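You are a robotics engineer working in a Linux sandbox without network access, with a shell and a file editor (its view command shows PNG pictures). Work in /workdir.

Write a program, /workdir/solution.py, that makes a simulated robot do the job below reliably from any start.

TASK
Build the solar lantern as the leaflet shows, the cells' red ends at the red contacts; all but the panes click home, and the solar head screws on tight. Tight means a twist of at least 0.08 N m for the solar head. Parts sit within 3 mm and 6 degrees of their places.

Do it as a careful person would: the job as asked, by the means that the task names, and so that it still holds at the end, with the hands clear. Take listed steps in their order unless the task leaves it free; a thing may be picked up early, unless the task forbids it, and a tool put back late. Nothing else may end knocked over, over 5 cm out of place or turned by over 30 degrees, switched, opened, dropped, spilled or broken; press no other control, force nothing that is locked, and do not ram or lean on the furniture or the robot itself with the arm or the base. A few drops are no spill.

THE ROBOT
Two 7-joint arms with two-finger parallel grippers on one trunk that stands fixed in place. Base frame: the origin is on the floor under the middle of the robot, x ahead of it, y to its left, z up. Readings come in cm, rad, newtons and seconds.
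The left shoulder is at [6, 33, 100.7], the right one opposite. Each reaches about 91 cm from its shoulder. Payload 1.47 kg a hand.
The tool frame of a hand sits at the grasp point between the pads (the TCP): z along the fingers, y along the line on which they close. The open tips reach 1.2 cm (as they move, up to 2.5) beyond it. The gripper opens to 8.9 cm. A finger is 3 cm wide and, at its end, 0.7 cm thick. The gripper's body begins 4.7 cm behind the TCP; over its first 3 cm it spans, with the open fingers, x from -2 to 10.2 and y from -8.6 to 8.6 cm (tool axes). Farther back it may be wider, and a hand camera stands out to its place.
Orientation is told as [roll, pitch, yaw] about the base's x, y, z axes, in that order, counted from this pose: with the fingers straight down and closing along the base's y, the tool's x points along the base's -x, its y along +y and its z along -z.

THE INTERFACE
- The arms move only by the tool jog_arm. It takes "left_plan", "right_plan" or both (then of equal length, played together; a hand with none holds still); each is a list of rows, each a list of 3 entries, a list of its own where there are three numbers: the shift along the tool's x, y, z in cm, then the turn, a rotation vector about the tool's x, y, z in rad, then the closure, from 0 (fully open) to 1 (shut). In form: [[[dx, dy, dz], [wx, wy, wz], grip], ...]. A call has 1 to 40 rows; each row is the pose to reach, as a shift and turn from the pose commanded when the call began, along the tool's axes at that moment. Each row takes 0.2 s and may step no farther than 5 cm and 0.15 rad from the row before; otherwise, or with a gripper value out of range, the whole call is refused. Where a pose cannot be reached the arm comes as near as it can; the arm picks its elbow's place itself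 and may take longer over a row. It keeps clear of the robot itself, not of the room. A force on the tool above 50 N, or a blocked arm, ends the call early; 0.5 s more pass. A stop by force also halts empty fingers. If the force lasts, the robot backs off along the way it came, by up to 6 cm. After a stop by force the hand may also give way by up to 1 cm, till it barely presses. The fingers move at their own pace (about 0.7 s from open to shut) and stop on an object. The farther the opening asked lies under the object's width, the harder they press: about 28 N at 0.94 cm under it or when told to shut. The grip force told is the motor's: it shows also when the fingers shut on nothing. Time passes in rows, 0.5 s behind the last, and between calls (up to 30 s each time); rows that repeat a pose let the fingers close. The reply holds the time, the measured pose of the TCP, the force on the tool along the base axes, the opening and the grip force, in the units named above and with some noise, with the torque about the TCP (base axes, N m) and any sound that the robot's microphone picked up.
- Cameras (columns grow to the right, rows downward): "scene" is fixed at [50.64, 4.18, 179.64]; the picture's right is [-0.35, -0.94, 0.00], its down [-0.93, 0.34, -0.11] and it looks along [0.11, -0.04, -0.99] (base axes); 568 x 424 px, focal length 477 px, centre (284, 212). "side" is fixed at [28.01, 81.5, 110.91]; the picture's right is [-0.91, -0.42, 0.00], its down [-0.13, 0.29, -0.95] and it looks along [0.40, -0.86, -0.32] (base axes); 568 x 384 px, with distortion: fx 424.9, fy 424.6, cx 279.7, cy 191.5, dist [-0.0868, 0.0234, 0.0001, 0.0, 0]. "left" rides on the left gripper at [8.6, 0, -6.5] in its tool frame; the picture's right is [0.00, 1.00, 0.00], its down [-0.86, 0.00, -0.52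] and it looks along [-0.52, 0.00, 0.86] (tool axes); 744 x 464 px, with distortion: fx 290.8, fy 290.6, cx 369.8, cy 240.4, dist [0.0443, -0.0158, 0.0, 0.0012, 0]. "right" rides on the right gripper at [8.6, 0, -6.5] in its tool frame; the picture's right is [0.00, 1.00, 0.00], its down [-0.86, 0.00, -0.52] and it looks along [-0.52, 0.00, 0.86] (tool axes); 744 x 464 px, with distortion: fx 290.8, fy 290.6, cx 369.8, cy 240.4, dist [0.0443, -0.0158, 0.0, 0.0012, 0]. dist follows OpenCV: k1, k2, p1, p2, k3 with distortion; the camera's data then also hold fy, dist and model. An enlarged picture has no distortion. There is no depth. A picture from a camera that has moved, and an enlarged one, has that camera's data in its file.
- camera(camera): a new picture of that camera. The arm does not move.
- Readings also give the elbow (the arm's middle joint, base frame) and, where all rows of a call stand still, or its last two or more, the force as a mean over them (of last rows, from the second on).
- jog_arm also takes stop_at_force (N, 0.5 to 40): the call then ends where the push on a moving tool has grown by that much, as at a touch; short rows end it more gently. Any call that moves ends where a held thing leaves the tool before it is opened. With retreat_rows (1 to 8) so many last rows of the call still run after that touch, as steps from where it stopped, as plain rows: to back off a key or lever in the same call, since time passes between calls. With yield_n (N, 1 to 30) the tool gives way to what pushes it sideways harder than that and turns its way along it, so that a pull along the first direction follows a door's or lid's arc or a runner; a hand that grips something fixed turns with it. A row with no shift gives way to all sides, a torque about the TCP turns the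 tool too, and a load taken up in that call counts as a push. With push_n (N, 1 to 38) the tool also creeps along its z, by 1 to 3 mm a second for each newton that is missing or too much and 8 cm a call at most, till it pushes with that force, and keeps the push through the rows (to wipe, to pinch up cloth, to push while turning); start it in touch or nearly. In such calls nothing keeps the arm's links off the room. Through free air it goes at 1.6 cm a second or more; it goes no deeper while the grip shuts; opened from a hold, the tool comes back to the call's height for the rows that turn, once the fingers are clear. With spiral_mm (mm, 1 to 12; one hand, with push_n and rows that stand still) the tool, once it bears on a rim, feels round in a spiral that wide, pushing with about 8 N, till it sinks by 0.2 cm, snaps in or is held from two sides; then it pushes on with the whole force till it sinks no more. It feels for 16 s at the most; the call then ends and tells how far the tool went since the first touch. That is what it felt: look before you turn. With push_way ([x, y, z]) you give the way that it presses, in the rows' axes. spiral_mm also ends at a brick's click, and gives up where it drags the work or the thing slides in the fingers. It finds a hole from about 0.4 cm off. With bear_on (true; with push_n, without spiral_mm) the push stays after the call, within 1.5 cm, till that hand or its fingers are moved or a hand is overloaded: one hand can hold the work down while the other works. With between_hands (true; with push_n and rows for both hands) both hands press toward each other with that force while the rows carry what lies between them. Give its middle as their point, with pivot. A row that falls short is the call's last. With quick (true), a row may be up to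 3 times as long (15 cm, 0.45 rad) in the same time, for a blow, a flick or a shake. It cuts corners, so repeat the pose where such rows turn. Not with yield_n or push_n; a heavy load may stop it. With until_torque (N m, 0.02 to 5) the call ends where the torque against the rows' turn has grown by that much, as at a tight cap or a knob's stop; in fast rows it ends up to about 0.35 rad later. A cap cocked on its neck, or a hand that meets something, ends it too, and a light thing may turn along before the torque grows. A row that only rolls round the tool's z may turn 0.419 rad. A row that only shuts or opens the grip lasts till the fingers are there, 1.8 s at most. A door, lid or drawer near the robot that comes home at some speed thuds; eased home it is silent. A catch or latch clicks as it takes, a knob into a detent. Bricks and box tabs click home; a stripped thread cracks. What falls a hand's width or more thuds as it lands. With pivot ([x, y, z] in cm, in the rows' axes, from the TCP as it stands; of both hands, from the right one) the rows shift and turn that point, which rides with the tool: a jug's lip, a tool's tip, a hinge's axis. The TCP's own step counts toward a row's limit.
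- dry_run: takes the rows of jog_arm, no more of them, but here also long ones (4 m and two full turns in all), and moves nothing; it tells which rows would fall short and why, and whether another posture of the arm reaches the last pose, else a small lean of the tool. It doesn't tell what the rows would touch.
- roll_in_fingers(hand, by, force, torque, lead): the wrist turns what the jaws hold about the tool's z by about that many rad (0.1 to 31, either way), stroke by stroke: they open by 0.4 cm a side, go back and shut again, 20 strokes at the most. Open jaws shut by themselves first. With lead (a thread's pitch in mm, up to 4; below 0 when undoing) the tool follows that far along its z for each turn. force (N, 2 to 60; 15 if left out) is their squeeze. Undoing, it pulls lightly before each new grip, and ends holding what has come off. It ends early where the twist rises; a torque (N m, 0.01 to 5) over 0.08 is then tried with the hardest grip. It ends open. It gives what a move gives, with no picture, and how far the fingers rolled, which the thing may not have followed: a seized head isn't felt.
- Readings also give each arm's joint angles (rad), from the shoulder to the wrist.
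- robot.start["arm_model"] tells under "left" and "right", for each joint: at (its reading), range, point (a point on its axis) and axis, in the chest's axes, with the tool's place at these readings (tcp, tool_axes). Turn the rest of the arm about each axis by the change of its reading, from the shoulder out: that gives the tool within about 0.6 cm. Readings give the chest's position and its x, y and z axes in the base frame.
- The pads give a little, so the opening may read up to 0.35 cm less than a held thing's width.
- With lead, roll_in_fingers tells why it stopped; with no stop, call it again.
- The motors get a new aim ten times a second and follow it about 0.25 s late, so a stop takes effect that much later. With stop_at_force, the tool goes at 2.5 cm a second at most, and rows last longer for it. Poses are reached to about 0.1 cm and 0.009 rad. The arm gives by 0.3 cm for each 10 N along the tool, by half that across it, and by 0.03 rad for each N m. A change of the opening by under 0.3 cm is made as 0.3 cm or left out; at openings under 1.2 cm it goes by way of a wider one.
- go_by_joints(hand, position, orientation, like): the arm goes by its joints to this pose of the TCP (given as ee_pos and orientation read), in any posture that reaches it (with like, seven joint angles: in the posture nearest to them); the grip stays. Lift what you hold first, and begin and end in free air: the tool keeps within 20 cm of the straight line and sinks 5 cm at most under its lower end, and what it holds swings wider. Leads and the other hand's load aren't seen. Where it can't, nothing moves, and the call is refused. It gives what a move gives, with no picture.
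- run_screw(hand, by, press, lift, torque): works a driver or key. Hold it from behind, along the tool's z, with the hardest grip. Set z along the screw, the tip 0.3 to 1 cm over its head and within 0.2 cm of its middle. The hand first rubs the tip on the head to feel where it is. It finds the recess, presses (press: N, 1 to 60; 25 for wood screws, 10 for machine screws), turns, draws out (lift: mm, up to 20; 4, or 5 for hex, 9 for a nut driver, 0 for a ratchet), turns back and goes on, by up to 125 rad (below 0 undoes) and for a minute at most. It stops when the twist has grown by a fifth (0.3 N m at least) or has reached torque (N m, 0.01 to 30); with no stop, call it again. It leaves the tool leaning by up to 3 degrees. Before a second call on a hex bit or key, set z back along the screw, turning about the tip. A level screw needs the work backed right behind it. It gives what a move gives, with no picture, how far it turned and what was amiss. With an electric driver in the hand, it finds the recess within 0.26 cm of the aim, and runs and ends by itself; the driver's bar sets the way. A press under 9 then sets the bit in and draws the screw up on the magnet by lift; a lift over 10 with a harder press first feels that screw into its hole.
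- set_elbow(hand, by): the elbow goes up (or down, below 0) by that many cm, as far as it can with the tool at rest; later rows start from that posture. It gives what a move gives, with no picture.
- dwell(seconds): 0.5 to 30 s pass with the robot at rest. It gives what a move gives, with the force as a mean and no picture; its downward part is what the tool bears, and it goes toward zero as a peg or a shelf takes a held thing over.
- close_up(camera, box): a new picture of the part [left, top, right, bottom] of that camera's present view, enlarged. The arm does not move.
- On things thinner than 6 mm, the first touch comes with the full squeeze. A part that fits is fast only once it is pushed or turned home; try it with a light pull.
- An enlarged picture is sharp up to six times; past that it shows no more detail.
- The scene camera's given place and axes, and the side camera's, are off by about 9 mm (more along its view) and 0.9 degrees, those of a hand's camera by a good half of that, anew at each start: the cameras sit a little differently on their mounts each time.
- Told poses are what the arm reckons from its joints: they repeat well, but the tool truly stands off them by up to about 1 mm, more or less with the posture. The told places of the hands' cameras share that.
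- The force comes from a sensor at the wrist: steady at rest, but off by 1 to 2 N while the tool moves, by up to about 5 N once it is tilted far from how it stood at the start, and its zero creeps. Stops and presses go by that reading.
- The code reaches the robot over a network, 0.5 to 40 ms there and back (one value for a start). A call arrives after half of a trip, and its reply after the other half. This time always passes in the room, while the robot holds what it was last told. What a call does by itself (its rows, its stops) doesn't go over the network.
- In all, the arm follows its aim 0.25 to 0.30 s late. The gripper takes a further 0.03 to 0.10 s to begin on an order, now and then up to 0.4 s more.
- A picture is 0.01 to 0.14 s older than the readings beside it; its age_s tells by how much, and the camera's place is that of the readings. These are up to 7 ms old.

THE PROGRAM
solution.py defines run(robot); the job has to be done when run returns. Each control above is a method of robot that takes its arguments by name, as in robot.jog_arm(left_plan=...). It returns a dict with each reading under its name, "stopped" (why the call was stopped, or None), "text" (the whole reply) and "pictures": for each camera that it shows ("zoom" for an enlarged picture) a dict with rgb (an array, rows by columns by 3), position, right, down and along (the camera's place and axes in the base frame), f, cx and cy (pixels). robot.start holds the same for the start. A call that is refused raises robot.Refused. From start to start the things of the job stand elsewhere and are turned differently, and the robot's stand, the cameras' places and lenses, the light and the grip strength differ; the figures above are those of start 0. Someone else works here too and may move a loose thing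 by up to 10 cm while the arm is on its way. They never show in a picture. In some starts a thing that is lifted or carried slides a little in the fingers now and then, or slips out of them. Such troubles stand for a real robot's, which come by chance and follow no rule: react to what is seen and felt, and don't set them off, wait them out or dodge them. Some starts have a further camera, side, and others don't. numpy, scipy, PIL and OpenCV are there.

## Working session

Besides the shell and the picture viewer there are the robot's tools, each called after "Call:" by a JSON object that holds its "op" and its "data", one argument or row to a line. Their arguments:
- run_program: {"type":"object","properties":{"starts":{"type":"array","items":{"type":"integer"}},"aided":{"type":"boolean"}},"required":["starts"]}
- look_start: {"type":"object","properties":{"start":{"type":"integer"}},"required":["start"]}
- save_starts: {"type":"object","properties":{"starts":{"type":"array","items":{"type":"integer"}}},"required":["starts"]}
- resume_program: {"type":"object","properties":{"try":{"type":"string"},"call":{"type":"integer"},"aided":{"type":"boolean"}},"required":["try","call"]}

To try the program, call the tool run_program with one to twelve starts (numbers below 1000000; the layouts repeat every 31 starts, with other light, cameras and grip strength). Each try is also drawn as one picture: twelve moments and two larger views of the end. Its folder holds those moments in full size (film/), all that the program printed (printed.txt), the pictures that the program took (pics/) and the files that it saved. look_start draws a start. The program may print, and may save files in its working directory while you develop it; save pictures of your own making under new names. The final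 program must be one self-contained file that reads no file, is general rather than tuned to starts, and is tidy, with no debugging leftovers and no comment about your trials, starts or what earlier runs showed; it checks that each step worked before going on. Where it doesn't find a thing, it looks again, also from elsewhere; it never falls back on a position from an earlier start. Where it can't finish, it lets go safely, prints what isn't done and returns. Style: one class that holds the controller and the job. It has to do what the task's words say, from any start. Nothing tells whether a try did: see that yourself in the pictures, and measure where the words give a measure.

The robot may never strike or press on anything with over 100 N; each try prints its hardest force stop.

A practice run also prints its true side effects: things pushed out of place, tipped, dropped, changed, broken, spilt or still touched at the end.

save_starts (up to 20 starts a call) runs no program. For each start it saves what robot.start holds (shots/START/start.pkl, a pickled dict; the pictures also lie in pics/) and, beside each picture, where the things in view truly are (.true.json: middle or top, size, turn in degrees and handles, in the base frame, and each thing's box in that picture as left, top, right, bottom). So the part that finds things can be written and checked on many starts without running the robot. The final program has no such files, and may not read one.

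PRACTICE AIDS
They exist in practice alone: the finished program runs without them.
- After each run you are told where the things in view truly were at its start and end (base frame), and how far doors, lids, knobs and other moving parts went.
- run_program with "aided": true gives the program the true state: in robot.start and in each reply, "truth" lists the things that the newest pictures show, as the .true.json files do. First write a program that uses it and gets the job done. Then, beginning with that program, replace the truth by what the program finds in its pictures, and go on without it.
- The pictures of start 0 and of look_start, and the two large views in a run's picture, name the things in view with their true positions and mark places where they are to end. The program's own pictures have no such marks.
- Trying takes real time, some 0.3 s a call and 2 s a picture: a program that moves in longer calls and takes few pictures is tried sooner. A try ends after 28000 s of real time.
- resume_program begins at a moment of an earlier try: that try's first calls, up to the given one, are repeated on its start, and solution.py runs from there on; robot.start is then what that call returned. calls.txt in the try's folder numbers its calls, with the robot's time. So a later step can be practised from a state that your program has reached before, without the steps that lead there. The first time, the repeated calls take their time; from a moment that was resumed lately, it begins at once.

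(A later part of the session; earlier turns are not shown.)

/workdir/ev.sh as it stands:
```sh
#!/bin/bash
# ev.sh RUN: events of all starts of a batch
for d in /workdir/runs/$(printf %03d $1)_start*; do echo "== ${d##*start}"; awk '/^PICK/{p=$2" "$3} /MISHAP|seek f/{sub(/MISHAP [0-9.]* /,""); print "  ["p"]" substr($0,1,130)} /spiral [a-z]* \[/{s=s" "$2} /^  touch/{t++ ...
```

Call:
{"op": "run_program", "data": {
  "starts": [139,141,144,146,148,149,150,151,152,155,161,163]
}}

```text
start 139: the program ran to its end; ended at 755 s after 371 calls; force stops 0; side effects: none; picture: runs/033_start139/film.png
truly, at the start (base frame, cm): lantern base middle [68.1, 1.9, 75.8], turned 108.0 degrees; lantern pane middle [72.8, -13.4, 79.6], turned -13.0 degrees; lantern pane middle [71.8, -17.7, 79.6], turned -13.0 degrees; lantern pane middle [70.8, -21.9, 79.6], turned -13.0 degrees; lantern pane middle [69.8, -26.2, 79.6], turned -13.0 degrees; rechargeable cell middle [57.4, 21.0, 75.2], turned -97.0 degrees; rechargeable cell middle [61.6, 20.4, 75.2], turned -97.0 degrees; battery cover middle [53.1, 5.0, 74.9], turned -176.0 degrees; electric candle middle [50.3, -11.0, 75.7], turned 175.0 degrees; corner post middle [55.2, -24.4, 80.6], turned -91.0 degrees; corner post middle [55.1, -29.2, 80.6], turned -91.0 degrees; corner post middle [55.0, -34.0, 80.6], turned -91.0 degrees; corner post middle [54.9, -38.8, 80.6], turned -91.0 degrees; lantern roof middle [75.2, 22.4, 77.0], turned -122.0 degrees; solar head middle [56.8, 31.7, 75.1], turned -102.0 degrees; cell rest middle [59.5, 20.7, 74.4], turned -97.0 degrees
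truly, at the end (base frame, cm): lantern base middle [57.2, -0.7, 75.8], turned 85.0 degrees; lantern pane middle [61.8, -1.1, 82.7], turned 85.0 degrees; lantern pane middle [57.7, 3.9, 82.7], turned -5.0 degrees; lantern pane middle [56.9, -5.3, 82.7], turned -6.0 degrees; lantern pane middle [52.6, -0.2, 82.7], turned 85.0 degrees; rechargeable cell middle [58.8, -0.8, 76.3], turned 84.0 degrees; rechargeable cell middle [55.6, -0.5, 76.3], turned 85.0 degrees; battery cover middle [57.2, -0.7, 78.2], turned 175.0 degrees; electric candle middle [57.2, -0.7, 81.1], turned 62.0 degrees; corner post middle [62.2, 3.4, 82.1], turned -96.0 degrees; corner post middle [61.4, -5.7, 82.1], turned -95.0 degrees; corner post middle [53.1, 4.3, 82.1], turned -95.0 degrees; corner post middle [52.2, -4.8, 82.1], turned 174.0 degrees; lantern roof middle [57.2, -0.7, 90.1], turned 174.0 degrees; solar head middle [57.2, -0.7, 93.0], turned 72.0 degrees; post holder middle [55.0, -31.6, 75.1], turned -91.0 degrees
The lantern is built.

start 141: the program ran to its end; ended at 816 s after 400 calls; force stops 0; side effects: none; picture: runs/033_start141/film.png
truly, at the start (base frame, cm): lantern base middle [68.8, 3.3, 75.8], turned -1.0 degrees; lantern pane middle [64.5, -22.2, 79.6], turned 14.0 degrees; lantern pane middle [65.6, -26.5, 79.6], turned 14.0 degrees; lantern pane middle [66.6, -30.8, 79.6], turned 14.0 degrees; lantern pane middle [67.7, -35.0, 79.6], turned 14.0 degrees; rechargeable cell middle [50.8, 17.0, 75.2], turned -83.0 degrees; rechargeable cell middle [55.0, 17.5, 75.2], turned -83.0 degrees; battery cover middle [53.4, -2.6, 74.9], turned 163.0 degrees; electric candle middle [69.3, -9.1, 75.7], turned -127.0 degrees; corner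 post middle [49.8, -20.5, 80.6], turned -84.0 degrees; corner post middle [50.3, -25.3, 80.6], turned -84.0 degrees; corner post middle [50.8, -30.1, 80.6], turned -84.0 degrees; corner post middle [51.3, -34.9, 80.6], turned -84.0 degrees; lantern roof middle [56.2, 32.5, 77.0], turned -111.0 degrees; solar head middle [43.3, 33.1, 75.1], turned 28.0 degrees; post holder middle [50.6, -27.7, 75.1], turned -84.0 degrees
truly, at the end (base frame, cm): lantern base middle [57.1, -1.7, 75.8], turned -15.0 degrees; lantern pane middle [61.5, -2.9, 82.7], turned 75.0 degrees; lantern pane middle [55.8, -6.1, 82.7], turned -15.0 degrees; lantern pane middle [58.3, 2.8, 82.7], turned -15.0 degrees; lantern pane middle [52.6, -0.5, 82.7], turned 75.0 degrees; rechargeable cell middle [57.5, -0.2, 76.3], turned -16.0 degrees; rechargeable cell middle [56.6, -3.2, 76.3], turned -15.0 degrees; battery cover middle [57.1, -1.7, 78.2], turned 165.0 degrees; electric candle middle [57.0, -1.7, 81.2], turned -80.0 degrees; corner post middle [60.3, -7.3, 82.1], turned -105.0 degrees; corner post middle [62.7, 1.5, 82.1], turned -106.0 degrees; corner post middle [51.4, -4.9, 82.1], turned -106.0 degrees; corner post middle [53.8, 4.0, 82.1], turned -105.0 degrees; lantern roof middle [57.1, -1.7, 90.1], turned 164.0 degrees; solar head middle [57.1, -1.7, 93.0], turned 150.0 degrees; post holder middle [50.5, -27.7, 75.1], turned -84.0 degrees
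The lantern is built.

start 144: the program ran to its end; ended at 831 s after 382 calls; force stops 0; side effects: none; picture: runs/033_start144/film.png
truly, at the start (base frame, cm): lantern base middle [71.2, 7.9, 75.8], turned 123.0 degrees; lantern pane middle [70.1, -22.5, 79.6], turned -23.0 degrees; lantern pane middle [68.4, -26.5, 79.6], turned -23.0 degrees; lantern pane middle [66.7, -30.6, 79.6], turned -23.0 degrees; lantern pane middle [65.0, -34.6, 79.6], turned -23.0 degrees; rechargeable cell middle [52.8, 17.5, 75.2], turned -94.0 degrees; rechargeable cell middle [56.9, 17.2, 75.2], turned -94.0 degrees; battery cover middle [52.3, -3.3, 74.9], turned 154.0 degrees; electric candle middle [74.4, -11.4, 75.7], turned -109.0 degrees; corner post middle [52.3, -20.2, 80.6], turned -87.0 degrees; corner post middle [52.5, -25.0, 80.6], turned -87.0 degrees; corner post middle [52.8, -29.8, 80.6], turned -87.0 degrees; corner post middle [53.1, -34.6, 80.6], turned -87.0 degrees; lantern roof middle [69.5, 28.2, 77.0], turned -126.0 degrees; solar head middle [54.5, 38.0, 75.1], turned -98.0 degrees; cell rest middle [54.8, 17.3, 74.4], turned -94.0 degrees
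truly, at the end (base frame, cm): lantern base middle [61.2, 11.5, 77.1], turned -134.0 degrees; lantern pane middle [70.1, -22.5, 79.6], turned -23.0 degrees; lantern pane middle [68.4, -26.5, 79.6], turned -23.0 degrees; lantern pane middle [66.7, -30.6, 79.6], turned -23.0 degrees; lantern pane middle [65.0, -34.6, 79.6], turned -23.0 degrees; rechargeable cell middle [55.5, 10.5, 74.7], turned -113.0 degrees; rechargeable cell middle [62.1, 15.1, 74.9], turned -98.0 degrees; battery cover middle [54.1, 27.9, 74.9], turned 180.0 degrees; electric candle middle [74.4, -11.4, 75.7], turned -109.0 degrees; corner post middle [52.3, -20.2, 80.6], turned -87.0 degrees; corner post middle [52.5, -25.0, 80.6], turned -87.0 degrees; corner post middle [52.8, -29.8, 80.6], turned -87.0 degrees; corner post middle [53.1, -34.6, 80.6], turned -87.0 degrees; lantern roof middle [69.5, 28.2, 77.0], turned -126.0 degrees; solar head middle [54.5, 38.0, 75.1], turned -98.0 degrees; post holder middle [52.7, -27.4, 75.1], turned -87.0 degrees
Stopped: the base is not to be seen. Not built in: cell, cell, battery cover, candle, post, post, post, post, pane, pane, pane, pane, roof, solar head.

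start 146: the program ran to its end; ended at 759 s after 375 calls; force stops 0; side effects: none; picture: runs/033_start146/film.png
truly, at the start (base frame, cm): lantern base middle [58.3, 1.8, 75.8], turned -170.0 degrees; lantern pane middle [53.6, -11.3, 79.6], turned 17.0 degrees; lantern pane middle [54.9, -15.5, 79.6], turned 17.0 degrees; lantern pane middle [56.2, -19.7, 79.6], turned 17.0 degrees; lantern pane middle [57.5, -23.9, 79.6], turned 17.0 degrees; rechargeable cell middle [36.0, 14.4, 75.2], turned -103.0 degrees; rechargeable cell middle [40.1, 13.5, 75.2], turned -103.0 degrees; battery cover middle [42.7, 0.5, 74.9], turned -62.0 degrees; electric candle middle [40.9, -11.1, 75.7], turned 27.0 degrees; corner post middle [38.8, -20.3, 80.6], turned -94.0 degrees; corner post middle [38.5, -25.1, 80.6], turned -94.0 degrees; corner post middle [38.2, -29.9, 80.6], turned -94.0 degrees; corner post middle [37.9, -34.7, 80.6], turned -94.0 degrees; lantern roof middle [63.9, 26.8, 77.0], turned -151.0 degrees; solar head middle [45.7, 23.3, 75.1], turned -95.0 degrees; cell rest middle [38.0, 13.9, 74.4], turned -103.0 degrees
truly, at the end (base frame, cm): lantern base middle [56.0, 1.0, 75.8], turned 176.0 degrees; lantern pane middle [60.6, 0.7, 82.7], turned 86.0 degrees; lantern pane middle [55.7, -3.6, 82.7], turned -4.0 degrees; lantern pane middle [56.4, 5.6, 82.7], turned -4.0 degrees; lantern pane middle [51.4, 1.3, 82.7], turned 86.0 degrees; rechargeable cell middle [56.1, 2.6, 76.3], turned 176.0 degrees; rechargeable cell middle [55.8, -0.6, 76.3], turned 177.0 degrees; battery cover middle [56.0, 1.0, 78.2], turned -94.0 degrees; electric candle middle [56.0, 1.0, 81.1], turned 109.0 degrees; corner post middle [60.2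, -3.9, 82.1], turned -4.0 degrees; corner post middle [60.9, 5.3, 82.1], turned 176.0 degrees; corner post middle [51.0, -3.2, 82.1], turned -95.0 degrees; corner post middle [51.7, 6.0, 82.1], turned -94.0 degrees; lantern roof middle [56.0, 1.0, 90.1], turned 176.0 degrees; solar head middle [56.0, 1.0, 93.0], turned 65.0 degrees; post holder middle [38.3, -27.5, 75.1], turned -94.0 degrees
The lantern is built.

start 148: the program ran to its end; ended at 769 s after 376 calls; force stops 0; side effects: none; picture: runs/033_start148/film.png
truly, at the start (base frame, cm): lantern base middle [65.1, 2.7, 75.8], turned -94.0 degrees; lantern pane middle [59.3, -21.2, 79.6], turned 29.0 degrees; lantern pane middle [61.5, -25.1, 79.6], turned 29.0 degrees; lantern pane middle [63.6, -28.9, 79.6], turned 29.0 degrees; lantern pane middle [65.7, -32.7, 79.6], turned 29.0 degrees; rechargeable cell middle [47.2, 15.2, 75.2], turned -103.0 degrees; rechargeable cell middle [51.3, 14.3, 75.2], turned -103.0 degrees; battery cover middle [44.9, 0.4, 74.9], turned 150.0 degrees; electric candle middle [53.8, -4.7, 75.7], turned 84.0 degrees; corner post middle [48.8, -19.7, 80.6], turned -91.0 degrees; corner post middle [48.7, -24.5, 80.6], turned -91.0 degrees; corner post middle [48.6, -29.3, 80.6], turned -91.0 degrees; corner post middle [48.5, -34.1, 80.6], turned -91.0 degrees; lantern roof middle [62.7, 29.1, 77.0], turned -151.0 degrees; solar head middle [48.1, 25.7, 75.1], turned 172.0 degrees; post holder middle [48.7, -26.9, 75.1], turned -91.0 degrees
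truly, at the end (base frame, cm): lantern base middle [58.1, -3.1, 75.8], turned -119.0 degrees; lantern pane middle [62.1, -5.4, 82.7], turned 61.0 degrees; lantern pane middle [60.4, 1.0, 82.7], turned -29.0 degrees; lantern pane middle [55.9, -7.1, 82.7], turned -29.0 degrees; lantern pane middle [54.1, -0.8, 82.7], turned 61.0 degrees; rechargeable cell middle [59.5, -3.9, 76.3], turned -119.0 degrees; rechargeable cell middle [56.7, -2.3, 76.3], turned -120.0 degrees; battery cover middle [58.1, -3.1, 78.2], turned 151.0 degrees; electric candle middle [58.1, -3.1, 81.1], turned -59.0 degrees; corner post middle [59.9, -9.3, 82.1], turned 151.0 degrees; corner post middle [64.4, -1.3, 82.1], turned -119.0 degrees; corner post middle [56.4, 3.2, 82.1], turned -119.0 degrees; corner post middle [51.9, -4.8, 82.1], turned -119.0 degrees; lantern roof middle [58.1, -3.1, 90.1], turned 151.0 degrees; solar head middle [58.1, -3.1, 93.0], turned -79.0 degrees; post holder middle [48.7, -26.9, 75.1], turned -91.0 degrees
The lantern is built.

start 149: the program ran to its end; ended at 751 s after 364 calls; force stops 0; side effects: none; picture: runs/033_start149/film.png
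truly, at the start (base frame, cm): lantern base middle [65.9, -2.7, 75.8], turned 155.0 degrees; lantern pane middle [72.5, -16.7, 79.6], turned -15.0 degrees; lantern pane middle [71.4, -20.9, 79.6], turned -15.0 degrees; lantern pane middle [70.2, -25.2, 79.6], turned -15.0 degrees; lantern pane middle [69.1, -29.4, 79.6], turned -15.0 degrees; rechargeable cell middle [59.7, 13.8, 75.2], turned -58.0 degrees; rechargeable cell middle [63.2, 16.0, 75.2], turned -58.0 degrees; battery cover middle [63.2, 30.4, 74.9], turned 159.0 degrees; electric candle middle [80.0, 8.5, 75.7], turned 122.0 degrees; corner post middle [54.5, -22.8, 80.6], turned -81.0 degrees; corner post middle [55.2, -27.6, 80.6], turned -81.0 degrees; corner post middle [55.9, -32.3, 80.6], turned -81.0 degrees; corner post middle [56.7, -37.1, 80.6], turned -81.0 degrees; lantern roof middle [79.7, 23.4, 77.0], turned 94.0 degrees; solar head middle [71.7, 11.5, 75.1], turned -180.0 degrees; cell rest middle [61.4, 14.9, 74.4], turned -58.0 degrees
truly, at the end (base frame, cm): lantern base middle [58.9, -4.7, 75.8], turned 169.0 degrees; lantern pane middle [63.5, -5.5, 82.7], turned 80.0 degrees; lantern pane middle [58.1, -9.2, 82.7], turned -10.0 degrees; lantern pane middle [59.7, -0.1, 82.7], turned -10.0 degrees; lantern pane middle [54.3, -4.0, 82.7], turned 80.0 degrees; rechargeable cell middle [59.2, -3.2, 76.3], turned 169.0 degrees; rechargeable cell middle [58.6, -6.3, 76.3], turned 169.0 degrees; battery cover middle [58.9, -4.7, 78.2], turned 79.0 degrees; electric candle middle [58.9, -4.8, 81.2], turned 103.0 degrees; corner post middle [62.6, -10.1, 82.1], turned -101.0 degrees; corner post middle [64.2, -1.0, 82.1], turned -101.0 degrees; corner post middle [53.5, -8.4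, 82.1], turned -101.0 degrees; corner post middle [55.2, 0.6, 82.1], turned -100.0 degrees; lantern roof middle [58.9, -4.7, 90.1], turned 80.0 degrees; solar head middle [58.9, -4.7, 93.0], turned -33.0 degrees; post holder middle [55.5, -30.0, 75.1], turned -82.0 degrees
The lantern is built.

start 150: the program ran to its end; ended at 801 s after 394 calls; force stops 0; side effects: none; picture: runs/033_start150/film.png
truly, at the start (base frame, cm): lantern base middle [64.1, -4.1, 75.8], turned -96.0 degrees; lantern pane middle [60.0, -26.3, 79.6], turned 2.0 degrees; lantern pane middle [60.2, -30.7, 79.6], turned 2.0 degrees; lantern pane middle [60.3, -35.1, 79.6], turned 2.0 degrees; lantern pane middle [60.5, -39.5, 79.6], turned 2.0 degrees; rechargeable cell middle [47.1, 10.1, 75.2], turned -72.0 degrees; rechargeable cell middle [51.1, 11.4, 75.2], turned -72.0 degrees; battery cover middle [48.6, -9.6, 74.9], turned 107.0 degrees; electric candle middle [68.3, -19.9, 75.7], turned 0.0 degrees; corner post middle [48.1, -29.0, 80.6], turned -96.0 degrees; corner post middle [47.6, -33.8, 80.6], turned -96.0 degrees; corner post middle [47.2, -38.6, 80.6], turned -96.0 degrees; corner post middle [46.7, -43.4, 80.6], turned -96.0 degrees; lantern roof middle [69.1, 14.4, 77.0], turned -87.0 degrees; solar head middle [52.2, 25.4, 75.1], turned 44.0 degrees; post holder middle [47.4, -36.2, 75.1], turned -96.0 degrees
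truly, at the end (base frame, cm): lantern base middle [58.0, -3.6, 75.8], turned 163.0 degrees; lantern pane middle [62.4, -4.9, 82.7], turned 73.0 degrees; lantern pane middle [56.7, -8.0, 82.7], turned -16.0 degrees; lantern pane middle [59.3, 0.8, 82.7], turned -17.0 degrees; lantern pane middle [53.6, -2.3, 82.7], turned 73.0 degrees; rechargeable cell middle [58.4, -2.0, 76.3], turned 162.0 degrees; rechargeable cell middle [57.5, -5.1, 76.3], turned 162.0 degrees; battery cover middle [58.0, -3.6, 78.2], turned 73.0 degrees; electric candle middle [58.0, -3.6, 81.1], turned -117.0 degrees; corner post middle [61.0, -9.3, 82.1], turned -108.0 degrees; corner post middle [63.7, -0.5, 82.1], turned -108.0 degrees; corner post middle [54.9, 2.2, 82.1], turned -107.0 degrees; corner post middle [52.2, -6.6, 82.1], turned -108.0 degrees; lantern roof middle [58.0, -3.6, 90.1], turned -107.0 degrees; solar head middle [58.0, -3.6, 93.0], turned -178.0 degrees; post holder middle [47.4, -36.2, 75.1], turned -96.0 degrees
The lantern is built.

start 151: the program ran to its end; ended at 786 s after 370 calls; force stops 0; side effects: none; picture: runs/033_start151/film.png
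truly, at the start (base frame, cm): lantern base middle [63.5, 2.1, 75.8], turned -68.0 degrees; lantern pane middle [67.4, -21.0, 79.6], turned -16.0 degrees; lantern pane middle [66.2, -25.2, 79.6], turned -16.0 degrees; lantern pane middle [65.0, -29.4, 79.6], turned -16.0 degrees; lantern pane middle [63.7, -33.6, 79.6], turned -16.0 degrees; rechargeable cell middle [47.6, 19.8, 75.2], turned -100.0 degrees; rechargeable cell middle [51.7, 19.1, 75.2], turned -100.0 degrees; battery cover middle [46.1, 7.7, 74.9], turned -147.0 degrees; electric candle middle [66.4, -12.7, 75.7], turned 180.0 degrees; corner post middle [51.6, -23.3, 80.6], turned -107.0 degrees; corner post middle [50.2, -27.9, 80.6], turned -107.0 degrees; corner post middle [48.8, -32.5, 80.6], turned -107.0 degrees; corner post middle [47.4, -37.1, 80.6], turned -107.0 degrees; lantern roof middle [63.9, 22.2, 77.0], turned -87.0 degrees; solar head middle [49.8, 36.4, 75.1], turned 173.0 degrees; post holder middle [49.5, -30.2, 75.1], turned -107.0 degrees
truly, at the end (base frame, cm): lantern base middle [57.1, -1.9, 75.8], turned -11.0 degrees; lantern pane middle [61.6, -2.8, 82.7], turned 80.0 degrees; lantern pane middle [56.2, -6.4, 82.7], turned -10.0 degrees; lantern pane middle [57.8, 2.6, 82.7], turned -11.0 degrees; lantern pane middle [52.5, -1.1, 82.7], turned 80.0 degrees; rechargeable cell middle [56.8, -3.5, 76.3], turned -10.0 degrees; rechargeable cell middle [57.4, -0.3, 76.3], turned -11.0 degrees; battery cover middle [57.1, -1.9, 78.2], turned 169.0 degrees; electric candle middle [57.0, -1.9, 81.1], turned -132.0 degrees; corner post middle [60.7, -7.3, 82.1], turned 169.0 degrees; corner post middle [62.4, 1.8, 82.1], turned 169.0 degrees; corner post middle [51.7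, -5.6, 82.1], turned 169.0 degrees; corner post middle [53.4, 3.5, 82.1], turned -100.0 degrees; lantern roof middle [57.1, -1.9, 90.1], turned -100.0 degrees; solar head middle [57.1, -1.9, 93.0], turned -59.0 degrees; post holder middle [49.5, -30.2, 75.1], turned -107.0 degrees
The lantern is built.

start 152: the program ran to its end; ended at 839 s after 390 calls; force stops 0; side effects: none; picture: runs/033_start152/film.png
truly, at the start (base frame, cm): lantern base middle [69.3, -7.5, 75.8], turned -171.0 degrees; lantern pane middle [58.2, -21.9, 79.6], turned 22.0 degrees; lantern pane middle [59.9, -25.9, 79.6], turned 22.0 degrees; lantern pane middle [61.6, -30.0, 79.6], turned 22.0 degrees; lantern pane middle [63.2, -34.1, 79.6], turned 22.0 degrees; rechargeable cell middle [50.6, 14.0, 75.2], turned -58.0 degrees; rechargeable cell middle [54.1, 16.2, 75.2], turned -58.0 degrees; battery cover middle [55.0, -1.2, 74.9], turned 12.0 degrees; electric candle middle [44.4, -2.9, 75.7], turned -101.0 degrees; corner post middle [45.3, -23.3, 80.6], turned -94.0 degrees; corner post middle [45.0, -28.1, 80.6], turned -94.0 degrees; corner post middle [44.7, -32.9, 80.6], turned -94.0 degrees; corner post middle [44.4, -37.6, 80.6], turned -94.0 degrees; lantern roof middle [69.2, 29.6, 77.0], turned 56.0 degrees; solar head middle [68.4, 12.1, 75.1], turned 5.0 degrees; post holder middle [44.9, -30.5, 75.1], turned -94.0 degrees
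truly, at the end (base frame, cm): lantern base middle [58.0, -4.9, 75.8], turned 163.0 degrees; lantern pane middle [62.4, -6.2, 82.7], turned 73.0 degrees; lantern pane middle [56.6, -9.2, 82.7], turned -17.0 degrees; lantern pane middle [59.3, -0.4, 82.7], turned -17.0 degrees; lantern pane middle [53.6, -3.6, 82.7], turned 74.0 degrees; rechargeable cell middle [58.4, -3.4, 76.3], turned 163.0 degrees; rechargeable cell middle [57.5, -6.4, 76.3], turned 163.0 degrees; battery cover middle [58.0, -4.9, 78.2], turned -17.0 degrees; electric candle middle [58.0, -4.9, 81.1], turned 139.0 degrees; corner post middle [61.0, -10.6, 82.1], turned 163.0 degrees; corner post middle [63.7, -1.8, 82.1], turned -107.0 degrees; corner post middle [52.2, -8.0, 82.1], turned -107.0 degrees; corner post middle [54.9, 0.8, 82.1], turned -107.0 degrees; lantern roof middle [58.0, -4.9, 90.1], turned -17.0 degrees; solar head middle [58.0, -4.9, 93.0], turned 150.0 degrees; post holder middle [44.9, -30.5, 75.1], turned -94.0 degrees
The lantern is built.

start 155: the program ran to its end; ended at 826 s after 406 calls; force stops 0; side effects: none; picture: runs/033_start155/film.png
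truly, at the start (base frame, cm): lantern base middle [79.0, -4.8, 75.8], turned 166.0 degrees; lantern pane middle [69.2, -22.8, 79.6], turned -2.0 degrees; lantern pane middle [69.0, -27.2, 79.6], turned -2.0 degrees; lantern pane middle [68.9, -31.6, 79.6], turned -2.0 degrees; lantern pane middle [68.7, -36.0, 79.6], turned -2.0 degrees; rechargeable cell middle [68.7, 20.9, 75.2], turned -86.0 degrees; rechargeable cell middle [72.9, 21.2, 75.2], turned -86.0 degrees; battery cover middle [64.4, 8.8, 74.9], turned -57.0 degrees; electric candle middle [80.0, -19.0, 75.7], turned 23.0 degrees; corner post middle [55.4, -11.8, 80.6], turned -88.0 degrees; corner post middle [55.6, -16.6, 80.6], turned -88.0 degrees; corner post middle [55.7, -21.4, 80.6], turned -88.0 degrees; corner post middle [55.9, -26.2, 80.6], turned -88.0 degrees; lantern roof middle [75.7, 34.8, 77.0], turned -89.0 degrees; solar head middle [58.3, 39.4, 75.1], turned 155.0 degrees; post holder middle [55.7, -19.0, 75.1], turned -88.0 degrees
truly, at the end (base frame, cm): lantern base middle [59.0, -1.1, 75.8], turned -102.0 degrees; lantern pane middle [63.5, -2.1, 82.7], turned 78.0 degrees; lantern pane middle [58.1, -5.6, 82.7], turned -12.0 degrees; lantern pane middle [59.9, 3.5, 82.7], turned -12.0 degrees; lantern pane middle [54.5, -0.1, 82.7], turned 78.0 degrees; rechargeable cell middle [57.4, -0.7, 76.3], turned -102.0 degrees; rechargeable cell middle [60.6, -1.4, 76.3], turned -102.0 degrees; battery cover middle [59.0, -1.1, 78.2], turned -102.0 degrees; electric candle middle [59.0, -1.0, 81.1], turned -178.0 degrees; corner post middle [62.6, -6.5, 82.1], turned 168.0 degrees; corner post middle [64.4, 2.5, 82.1], turned 168.0 degrees; corner post middle [53.6, -4.6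, 82.1], turned -102.0 degrees; corner post middle [55.4, 4.4, 82.1], turned -101.0 degrees; lantern roof middle [59.0, -1.1, 90.1], turned -102.0 degrees; solar head middle [59.0, -1.1, 93.0], turned -76.0 degrees; post holder middle [55.7, -19.0, 75.1], turned -88.0 degrees
The lantern is built.

start 161: the program ran to its end; ended at 767 s after 368 calls; force stops 0; side effects: none; picture: runs/033_start161/film.png
truly, at the start (base frame, cm): lantern base middle [65.2, -7.7, 75.8], turned -4.0 degrees; lantern pane middle [66.2, -22.9, 79.6], turned 11.0 degrees; lantern pane middle [67.1, -27.2, 79.6], turned 11.0 degrees; lantern pane middle [67.9, -31.5, 79.6], turned 11.0 degrees; lantern pane middle [68.8, -35.8, 79.6], turned 11.0 degrees; rechargeable cell middle [50.3, 18.8, 75.2], turned -85.0 degrees; rechargeable cell middle [54.5, 19.1, 75.2], turned -85.0 degrees; battery cover middle [47.0, 5.0, 74.9], turned -77.0 degrees; electric candle middle [65.7, 14.2, 75.7], turned -95.0 degrees; corner post middle [46.3, -19.5, 80.6], turned -74.0 degrees; corner post middle [47.6, -24.1, 80.6], turned -74.0 degrees; corner post middle [49.0, -28.7, 80.6], turned -74.0 degrees; corner post middle [50.3, -33.4, 80.6], turned -74.0 degrees; lantern roof middle [68.2, 29.9, 77.0], turned 73.0 degrees; solar head middle [49.2, 31.8, 75.1], turned 111.0 degrees; post holder middle [48.3, -26.4, 75.1], turned -74.0 degrees
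truly, at the end (base frame, cm): lantern base middle [58.0, -5.9, 75.8], turned -19.0 degrees; lantern pane middle [62.3, -7.3, 82.7], turned 72.0 degrees; lantern pane middle [59.4, -1.5, 82.7], turned -19.0 degrees; lantern pane middle [56.5, -10.2, 82.7], turned -19.0 degrees; lantern pane middle [53.6, -4.4, 82.7], turned 71.0 degrees; rechargeable cell middle [57.4, -7.4, 76.3], turned -19.0 degrees; rechargeable cell middle [58.5, -4.4, 76.3], turned -19.0 degrees; battery cover middle [58.0, -5.9, 78.2], turned -109.0 degrees; electric candle middle [58.0, -5.9, 81.1], turned 48.0 degrees; corner post middle [63.8, -3.0, 82.1], turned -109.0 degrees; corner post middle [60.8, -11.7, 82.1], turned -109.0 degrees; corner post middle [55.1, 0.0, 82.1], turned -108.0 degrees; corner post middle [52.1, -8.7, 82.1], turned -109.0 degrees; lantern roof middle [58.0, -5.9, 90.1], turned -19.0 degrees; solar head middle [58.0, -5.9, 93.0], turned -134.0 degrees; post holder middle [48.2, -26.5, 75.1], turned -74.0 degrees
The lantern is built.

start 163: the program ran to its end; ended at 751 s after 358 calls; force stops 0; side effects: none; picture: runs/033_start163/film.png
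truly, at the start (base frame, cm): lantern base middle [58.5, -1.7, 75.8], turned -93.0 degrees; lantern pane middle [58.1, -20.7, 79.6], turned 1.0 degrees; lantern pane middle [58.2, -25.1, 79.6], turned 1.0 degrees; lantern pane middle [58.2, -29.5, 79.6], turned 1.0 degrees; lantern pane middle [58.3, -33.9, 79.6], turned 1.0 degrees; rechargeable cell middle [45.5, 19.6, 75.2], turned -107.0 degrees; rechargeable cell middle [49.5, 18.4, 75.2], turned -107.0 degrees; battery cover middle [45.2, -2.2, 74.9], turned 65.0 degrees; electric candle middle [58.1, -13.8, 75.7], turned 9.0 degrees; corner post middle [46.5, -16.5, 80.6], turned -89.0 degrees; corner post middle [46.6, -21.3, 80.6], turned -89.0 degrees; corner post middle [46.6, -26.1, 80.6], turned -89.0 degrees; corner post middle [46.7, -30.9, 80.6], turned -89.0 degrees; lantern roof middle [69.7, 15.3, 77.0], turned 94.0 degrees; solar head middle [57.7, 30.2, 75.1], turned 175.0 degrees; cell rest middle [47.5, 19.0, 74.4], turned -107.0 degrees
truly, at the end (base frame, cm): lantern base middle [58.9, -1.4, 75.8], turned -98.0 degrees; lantern pane middle [63.5, -2.1, 82.7], turned 82.0 degrees; lantern pane middle [59.5, 3.1, 82.7], turned -8.0 degrees; lantern pane middle [58.2, -6.0, 82.7], turned -8.0 degrees; lantern pane middle [54.3, -0.8, 82.7], turned 82.0 degrees; rechargeable cell middle [60.5, -1.7, 76.3], turned -99.0 degrees; rechargeable cell middle [57.3, -1.2, 76.3], turned -98.0 degrees; battery cover middle [58.9, -1.4, 78.2], turned 82.0 degrees; electric candle middle [58.9, -1.4, 81.1], turned -134.0 degrees; corner post middle [64.1, 2.4, 82.1], turned 171.0 degrees; corner post middle [62.8, -6.7, 82.1], turned 171.0 degrees; corner post middle [55.0, 3.8, 82.1], turned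 -98.0 degrees; corner post middle [53.7, -5.3, 82.1], turned -99.0 degrees; lantern roof middle [58.9, -1.4, 90.1], turned 82.0 degrees; solar head middle [58.9, -1.4, 93.0], turned -37.0 degrees; post holder middle [46.5, -23.7, 75.1], turned -89.0 degrees
The lantern is built.
```

```bash
cd /workdir; ./ev.sh 33; sed -n 1,400p runs/033_start144/log.txt | grep -v "fit \|cand\|zoomtext" | cut -c1-260 | sed -n 20,110p
```

```text
== 139
  touches 14 spirals 
== 141
  [candle left]  the candle is not where it was
  [candle left]  seek found [63.92 17.87 75.63] [-0.71 -0.7  -0.  ]  None
  touches 14 spirals 
== 144
  [base left]  the base has left the hand
  [base left]  the base is not to be seen
  touches  spirals 
== 146
  touches 14 spirals 
== 148
  touches 15 spirals 
== 149
  touches 14 spirals 
== 150
  touches 14 spirals 
== 151
  [candle left]  the candle is not between the pads
  [candle left]  seek found [ 56.27 -12.01  75.65] [-1.    0.07  0.  ]  None
  touches 14 spirals 
== 152
  [pane right]  stopped in row 4 (right hand): the held thing left the tool; the commanded pose is now the measured one
  [pane right]  seek found [ 59.82 -25.85  79.52] [ 0. -0.  1.] stowed None
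  touches 14 spirals 
== 155
  [pane right]  stopped in row 4 (right hand): the held thing left the tool; the commanded pose is now the measured one
  [pane right]  seek found [ 69.03 -27.23  79.32] [-0.   -0.06  1.  ] stowed None
  touches 14 spirals 
== 161
  touches 16 spirals 
== 163
  touches 14 spirals  cell
    31 94s go_b l [56.04 29.93 83.74] F [0.1 0.  0. ] w 0.0 j3 -0.0  
    32 95s jog_ l [56.01 30.04 80.28] F [-0.2 -0.2  0.2] w 0.0 j3 -0.0 {'stop_at_force': 8} 
    33 97s jog_ l [55.98 30.04 77.37] F [ 0.1 -0.1  0.4] w 0.0 j3 -0.0 {'stop_at_force': 5} 
    34 100s jog_ l [56.05 29.99 76.5 ] F [-0.1  0.1  0.5] w 0.0 j3 -0.01 {'stop_at_force': 2.5} ['stopped in row 12 (left hand): touch']
    TABLE 0.26 74.03 [ 0.3  -0.01  0.04 -1.13 -0.72 -0.14] [ 0.22  0.12  0.94 -0.42  0.28 -0.67] [71.29  7.92 74.03]
    35 102s jog_ l [56.   29.98 80.48] F [0. 0. 0.] w 0.0 j3 -0.01  
STEP 35 prepare_site 
PICK battery cover left call 35 [52.53 -3.22 74.03] -> [54.   28.   74.03] cost 0.84
    36 107s jog_ l [56.   29.99 80.46] F [ 0.  -0.1  0. ] w 3.6 j3 -0.01  
    37 109s jog_ l [55.89 30.07 84.  ] F [ 0.  -0.1  0.2] w 3.6 j3 -0.01  
    38 112s go_b l [52.53 -3.08 83.99] F [ 0.  -0.1  0.1] w 3.6 j3 0.01  
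    39 114s jog_ l [52.57 -3.31 81.13] F [0.  0.1 0.1] w 3.6 j3 0.01 {'stop_at_force': 8} 
    41 115s jog_ l [52.5  -3.39 80.37] F [ 0.  -0.1  0.2] w 3.6 j3 0.01  
    42 118s jog_ l [52.56 -3.18 77.14] F [0.  0.  0.3] w 3.6 j3 0.02 {'stop_at_force': 5} 
    43 119s jog_ l [52.53 -3.24 77.32] F [ 1.  -0.2  2.5] w 2.2 j3 0.02  
    44 120s jog_ l [52.57 -3.24 81.24] F [-0.1  0.3 -0.1] w 2.2 j3 0.02  
    45 121s jog_ l [52.52 -3.27 84.76] F [ 0.   0.1 -0.5] w 2.2 j3 0.02  
    46 124s go_b l [53.99 27.92 84.72] F [ 0.  -0.1 -0.1] w 2.2 j3 -0.01  
    47 126s jog_ l [53.98 28.08 81.32] F [ 0.2 -0.1  0. ] w 2.2 j3 -0.01 {'stop_at_force': 8} 
    49 129s jog_ l [54.03 27.99 78.72] F [ 0.1 -0.1  0. ] w 2.2 j3 -0.0 {'stop_at_force': 5} 
    50 131s jog_ l [54.05 28.   77.3 ] F [-0.1  0.1  0.4] w 2.2 j3 0.0 {'stop_at_force': 3} ['stopped in row 10 (left hand): touch']
    51 132s jog_ l [54.05 28.   77.3 ] F [-0.1  0.   0.2] w 2.76 j3 0.0  
    52 134s jog_ l [54.03 27.99 81.28] F [-0.1  0.   0.1] w 2.76 j3 0.0  
PICK base left call 53 [71.29  7.92 74.03] -> [58.   -4.   74.03] cost 1.14
    54 136s jog_ l [54.07 27.98 81.32] F [ 0.1 -0.1  0.2] w 3.16 j3 0.0  
    55 137s jog_ l [54.02 27.99 83.99] F [-0.1  0.   0.3] w 3.16 j3 0.0  
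    56 139s go_b l [67.31  5.34 84.01] F [ 0.3 -0.2  0.1] w 3.16 j3 0.02  
    57 140s jog_ l [67.35  5.43 82.5 ] F [ 0.  -0.3  0.1] w 3.16 j3 0.02 {'stop_at_force': 8} 
    59 142s jog_ l [67.39  5.28 81.75] F [-0.1 -0.1  0.2] w 3.16 j3 0.02  
    60 144s jog_ l [67.3   5.34 78.47] F [ 0.3 -0.1  0.2] w 3.16 j3 0.02 {'stop_at_force': 5} 
    61 145s jog_ l [67.32  5.27 78.53] F [-0.1  0.2  0.2] w 1.8 j3 0.02  
    62 147s jog_ l [67.37  5.28 82.51] F [-0.4 -0.2 -2.6] w 2.12 j3 0.03  
    63 148s jog_ l [67.32  5.34 86.01] F [ 0.   0.  -3.5] w 2.12 j3 0.03  
    64 149s go_b l [53.31 -3.95 86.02] F [ 0.1  0.  -3.8] w 2.12 j3 0.03  
    65 151s jog_ l [53.3  -4.03 82.51] F [ 0.1 -0.1 -3.3] w 2.12 j3 0.04 {'stop_at_force': 8} 
  MISHAP 151.0 the base has left the hand
    67 152s jog_ l [53.27 -4.   85.46] F [ 0.3  0.  -3.4] w 2.12 j3 0.04  
  seek base [58.02 -4.04 74.06]
    68 154s go_b l [ 37.05  44.99 113.05] F [ 0.2 -0.1 -3.5] w 2.12 j3 -0.0  
    69 157s go_b r [ 58.77  -9.15 100.73] F [-0.1  0.4 -0.1] w 8.88 j3 -0.01  
    71 162s go_b r [ 54.03  -0.63 100.78] F [-0.3  0.3 -0.1] w 8.88 j3 0.02  
    73 165s go_b r [ 62.53  -1.48 100.76] F [-0.2  0.4  0. ] w 8.88 j3 -0.01  
    75 173s go_b r [ 36.93 -34.07 113.01] F [-0.5  0.1 -0.2] w 8.88 j3 -0.0  
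    76 174s go_b l [ 48.07  20.95 107.01] F [ 0.7  0.5 -2.8] w 2.12 j3 -0.01  
    77 176s jog_ l [ 47.98  21.03 107.03] F [0.2 0.3 0.6] w 8.88 j3 -0.01  ['heard: thud']
    79 178s go_b l [ 65.97  20.98 107.02] F [0.5 0.7 1.1] w 8.88 j3 -0.03  
    81 181s go_b l [ 37.05  44.99 113.04] F [ 0.3 -0.2  0. ] w 8.88 j3 0.01  
    82 184s go_b r [ 66.09 -20.99 107.02] F [-0.9  0.  -0.2] w 8.88 j3 0.06  
    84 189s go_b r [ 36.96 -33.99 113.04] F [-0.5  0.7 -0.6] w 8.88 j3 -0.0  
    85 193s go_b l [ 58.02   8.01 100.78] F [ 0.4 -0.2  0.1] w 8.88 j3 0.01  
    87 198s go_b l [ 61.5   17.06 100.79] F [ 0.2 -0.2  0.1] w 8.88 j3 -0.04  
    89 200s go_b l [ 66.37  10.02 100.79] F [ 0.2 -0.1  0. ] w 8.88 j3 0.03  
    91 207s go_b l [ 66.22   9.83 100.78] F [0.3 0.  0.1] w 8.88 j3 0.03  
    93 212s go_b l [ 45.23   9.54 100.73] F [ 0.4 -0.2  0.1] w 8.88 j3 0.05  
    95 217s go_b l [ 49.28  18.32 100.74] F [ 0.2 -0.2  0.3] w 8.88 j3 0.07  
    97 220s go_b l [ 53.67  10.93 100.78] F [ 0.1 -0.1  0.3] w 8.88 j3 0.03  
    99 228s go_b l [ 66.28   9.91 100.74] F [0.  0.  0.3] w 8.88 j3 0.01  
    101 231s go_b l [ 41.98   8.99 107.03] F [0.4 0.2 0.8] w 8.88 j3 0.03  
    103 232s go_b l [ 60.08   8.96 106.96] F [0.2 0.7 0.8] w 8.88 j3 -0.02  
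    105 234s go_b l [ 36.98  45.02 113.04] F [ 0.3 -0.5  0.1] w 8.88 j3 0.01  
    106 237s jog_ r [ 40.96 -34.15 122.71] F [-0.2  0.1 -0.2] w 8.88 j3 -0.01  
    107 238s go_b r [ 47.33  -5.35 123.15] F [-0.7  0.1 -0.3] w 8.88 j3 0.1  
    108 246s jog_ r [ 42.09  -8.97 107.01] F [-0.4  0.1 -0.1] w 8.88 j3 0.02 {'stop_at_force': 8} 
    110 247s go_b r [ 59.97  -8.98 107.05] F [-0.5 -0.6  0.3] w 8.88 j3 -0.03  
    112 254s jog_ r [ 60.54  -8.76 108.41] F [-0.5 -0.1  0.1] w 8.88 j3 -0.03  
    113 256s go_b r [ 37.   -34.03 113.02] F [-0.1  0.1 -0.4] w 8.88 j3 -0.0  
    114 259s go_b l [ 58.23   8.03 100.73] F [ 0.2 -0.1  0.2] w 8.88 j3 -0.0  
    116 265s go_b l [ 61.6   16.97 100.74] F [ 0.2 -0.2  0.3] w 8.88 j3 -0.03  
    118 268s go_b l [ 66.54   9.94 100.78] F [0.3 0.  0.3] w 8.88 j3 0.02  
    120 273s go_b l [ 66.22   9.81 100.74] F [0.3 0.2 0.4] w 8.88 j3 0.02  
    122 277s go_b l [ 45.16   8.44 100.78] F [ 0.  -0.2  0.5] w 8.88 j3 0.05  
    124 282s go_b l [ 49.45  17.16 100.75] F [0.2 0.  0.2] w 8.88 j3 0.05  
    126 285s go_b l [ 53.68   9.64 100.73] F [0.3 0.  0.4] w 8.88 j3 0.02  
    128 291s go_b l [ 66.24  10.23 100.76] F [-0.1  0.2  0.3] w 8.88 j3 -0.01  
  MISHAP 290.8 the base is not to be seen
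  seek base [58.02 -4.04 74.06]
    130 294s go_b l [ 36.97  45.05 112.97] F [0.5 0.  0.6] w 8.88 j3 0.0  
    131 297s go_b r [ 58.73  -9.18 100.77] F [-0.2 -0.1 -0.5] w 8.88 j3 0.0  
    133 302s go_b r [ 54.    -0.69 100.75] F [-0.2 -0.2 -0.3] w 8.88 j3 0.04  
    135 305s go_b r [ 62.6   -1.46 100.74] F [-0.2 -0.3 -0.2] w 8.88 j3 -0.01  
    137 312s go_b r [ 36.93 -34.05 113.  ] F [-0.1 -0.3 -0.1] w 8.88 j3 -0.0  
    138 315s go_b l [ 66.25   9.9  100.75] F [0.1 0.  0.5] w 8.88 j3 0.01  
    140 319s go_b l [ 48.06  20.95 107.03] F [0.3 0.6 0.8] w 8.88 j3 -0.02  
    142 321s go_b l [ 66.02  20.98 107.03] F [0.6 0.6 1.1] w 8.88 j3 -0.05  
    144 323s go_b l [ 36.95  45.   113.02] F [-0.1  0.4  1. ] w 8.88 j3 -0.0  
    145 326s go_b r [ 66.   -20.95 107.03] F [-0.6 -0.5  0.2] w 8.88 j3 0.07  
    147 331s go_b r [ 36.94 -34.02 112.96] F [-0.4 -0.5 -0.5] w 8.88 j3 0.0  
    148 335s go_b l [ 57.99   8.02 100.75] F [0.2 0.2 0.5] w 8.88 j3 0.02  
    150 340s go_b l [ 61.52  17.03 100.75] F [0.1 0.1 0.3] w 8.88 j3 -0.01  
    152 343s go_b l [ 66.38   9.93 100.78] F [0.7 0.  0.4] w 8.88 j3 0.02  
    154 351s go_b l [ 66.23   9.75 100.76] F [0.2 0.3 0.1] w 8.88 j3 0.02  
```

View /workdir/runs/033_start144/film.png

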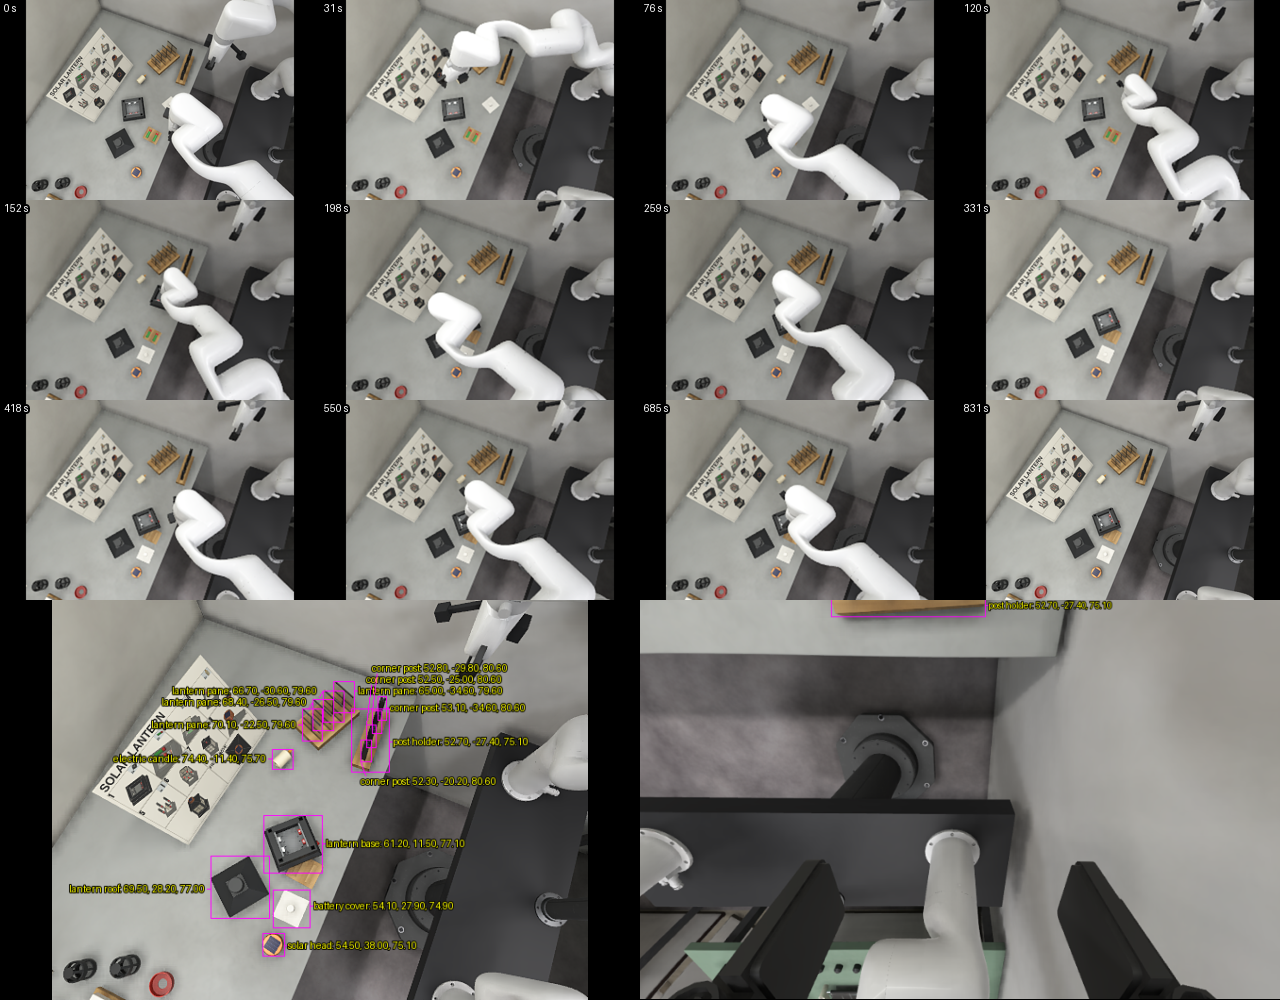

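```bash
cd /workdir; for d in runs/03[0-3]_start*; do awk -v n=${d##*/} '/^PICK base/{f=1;s=""} f&&/ w /{for(i=1;i<=NF;i++) if($i=="w") s=s" "$(i+1)} f&&/fit base/{t=t"|"$0} /^STEP/&&f{print n, s; f=0}' $d/log.txt | head -1 | cut -c1-150; done; cat dev/ov.py | head -40
```

```text
030_start100  3.15 3.15 3.15 3.15 3.15 1.78 1.78 1.78 1.78 1.78 1.78 1.78 2.34 2.34
030_start102  3.14 3.14 3.14 3.14 3.14 3.14 1.82 1.82 1.82 1.82 1.82 1.82 1.82 2.38 2.38
030_start103  3.17 8.89 3.17 3.17 3.17 3.17 1.8 1.8 1.8 1.8 1.8 1.8 1.8 2.38 2.38
031_start109  3.16 2.76 2.76 3.16 3.16 3.16 3.16 1.8 1.8 1.8 1.8 1.8 1.8 1.8 2.36 2.36
031_start111  3.16 2.77 2.77 3.16 3.16 3.16 3.16 1.79 1.79 1.79 1.79 1.79 1.79 1.79 2.35 2.35
031_start112  3.15 4.0 4.0 3.15 3.15 3.15 3.15 1.8 1.8 1.8 1.8 1.8 1.8 1.8 2.35 2.35
031_start114  3.17 3.17 3.17 3.17 3.17 3.17 1.8 1.8 1.8 1.8 1.8 1.8 1.8 2.38 2.38
031_start116  3.16 3.16 3.16 3.16 3.16 3.16 1.8 1.8 1.8 1.8 1.8 1.8 1.8 2.36 2.36
031_start122  3.15 3.15 3.15 3.15 3.15 3.15 1.81 1.81 1.81 1.81 1.81 1.81 1.81 2.37 2.37
031_start123  3.15 3.15 3.15 3.15 3.15 3.15 1.8 1.8 1.8 1.8 1.8 1.8 1.8 2.35 2.35
031_start124  3.16 2.75 2.75 3.16 3.16 3.16 3.16 1.8 1.8 1.8 1.8 1.8 1.8 1.8 2.35 2.35
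031_start125  3.17 3.17 3.17 3.17 3.17 3.17 1.79 1.79 1.79 1.79 1.79 1.79 1.79 2.37 2.37
031_start126  3.19 2.76 2.76 3.19 3.19 3.19 3.19 1.8 1.8 1.8 1.8 1.8 1.8 1.8 2.36 2.36
032_start127  3.17 3.96 3.96 3.17 3.17 3.17 3.17 1.8 1.8 1.8 1.8 1.8 1.8 1.8 2.36 2.36
032_start128  3.19 2.75 2.75 3.19 3.19 3.19 3.19 1.81 1.81 1.81 1.81 1.81 1.81 1.81 2.36 2.36
032_start129  3.16 2.75 2.75 3.16 3.16 3.16 3.16 1.8 1.8 1.8 1.8 1.8 1.8 1.8 2.35 2.35
032_start130  3.16 2.76 2.76 3.16 3.16 3.16 3.16 1.8 1.8 1.8 1.8 1.8 1.8 1.8 2.36 2.36
032_start131  3.16 2.75 2.75 3.16 3.16 3.16 3.16 1.8 1.8 1.8 1.8 1.8 1.8 1.8 2.35 2.35
032_start133  3.2 3.2 3.2 3.2 3.2 3.2 1.79 1.79 1.79 1.79 1.79 1.79 1.79 2.37 2.37
032_start134  3.16 0.0 0.0 3.16 3.16 3.16 3.16 1.8 1.8 1.8 1.8 1.8 1.8 1.8 2.36 2.36
032_start137  3.16 3.98 3.98 3.16 3.16 3.16 3.16 1.79 1.79 1.79 1.79 1.79 1.79 1.79 2.38 2.38
032_start138  3.16 2.76 2.76 3.16 3.16 3.16 3.16 1.8 1.8 1.8 1.8 1.8 1.8 1.8 2.36 2.36
033_start139  3.15 3.15 3.15 3.15 3.15 3.15 1.79 1.79 1.79 1.79 1.79 1.79 1.79 2.37 2.37
033_start141  3.15 3.15 3.15 3.15 3.15 3.15 1.81 1.81 1.81 1.81 1.81 1.81 1.81 2.37 2.37
033_start146  3.2 3.2 3.2 3.2 3.2 3.2 1.8 1.8 1.8 1.8 1.8 1.8 1.8 2.35 2.35
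033_start148  3.17 3.17 3.17 3.17 3.17 3.17 1.79 1.79 1.79 1.79 1.79 1.79 1.79 2.37 2.37
033_start149  3.17 0.0 0.0 3.17 3.17 3.17 3.17 1.79 1.79 1.79 1.79 1.79 1.79 1.79 2.37 2.37
033_start150  3.16 3.16 3.16 3.16 3.16 3.16 1.8 1.8 1.8 1.8 1.8 1.8 1.8 2.36 2.36
033_start151  3.19 3.19 3.19 3.19 3.19 3.19 1.8 1.8 1.8 1.8 1.8 1.8 1.8 2.35 2.35
033_start152  3.16 2.76 2.76 3.16 3.16 3.16 3.16 1.8 1.8 1.8 1.8 1.8 1.8 1.8 2.36 2.36
033_start155  3.16 2.75 2.75 3.16 3.16 3.16 3.16 1.8 1.8 1.8 1.8 1.8 1.8 1.8 2.35 2.35
033_start161  3.17 0.0 0.0 3.17 3.17 3.17 3.17 1.8 1.8 1.8 1.8 1.8 1.8 1.8 2.35 2.35
from vis import *
KINDS={k.name:k for k in (BASE,CELL,COVER,CANDLE,POST,PANE,ROOF,HEAD,REST,HOLDER,RACK)}
def ov(run,ids,cols=2,up=1,which=None,gamma=.7):
    V=views(run); d=sorted(glob.glob(f'/workdir/runs/{int(run.split("_")[0]):03d}_start'+run.split('_')[1]))[0]; F=pickle.load(open(d+'/fits.pkl','rb')); ims=[]
    for i in ids:
        items=[(KINDS[w].model,p) for n,w,p,q in F if n==i and w]
        base=[p for n,w,p,q in F if n==i and w=='base']
        if base:
            b0=V[i].things[0][1]
            items+=[(KINDS[n].model,base[-1]@inverse(b0)@p) for n,p,f in V[i].things[1:] if np.linalg.norm((p-b0)[:2,3])<7 and n=='post' and p[2,3]<b0[2,3]+2.2]
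        im=overlay(V[i],items,up=up,gamma=gamma); cv2.putText(im,f'{i} {V[i].tag}',(4,16),0,0.5,(0,255,255),1); ims.append(im)
    mont.mont(ims,'/workdir/view/m.png',cols)
if __name__=='__main__': ov(sys.argv[1],[int(a) for a in sys.argv[2:]])
```

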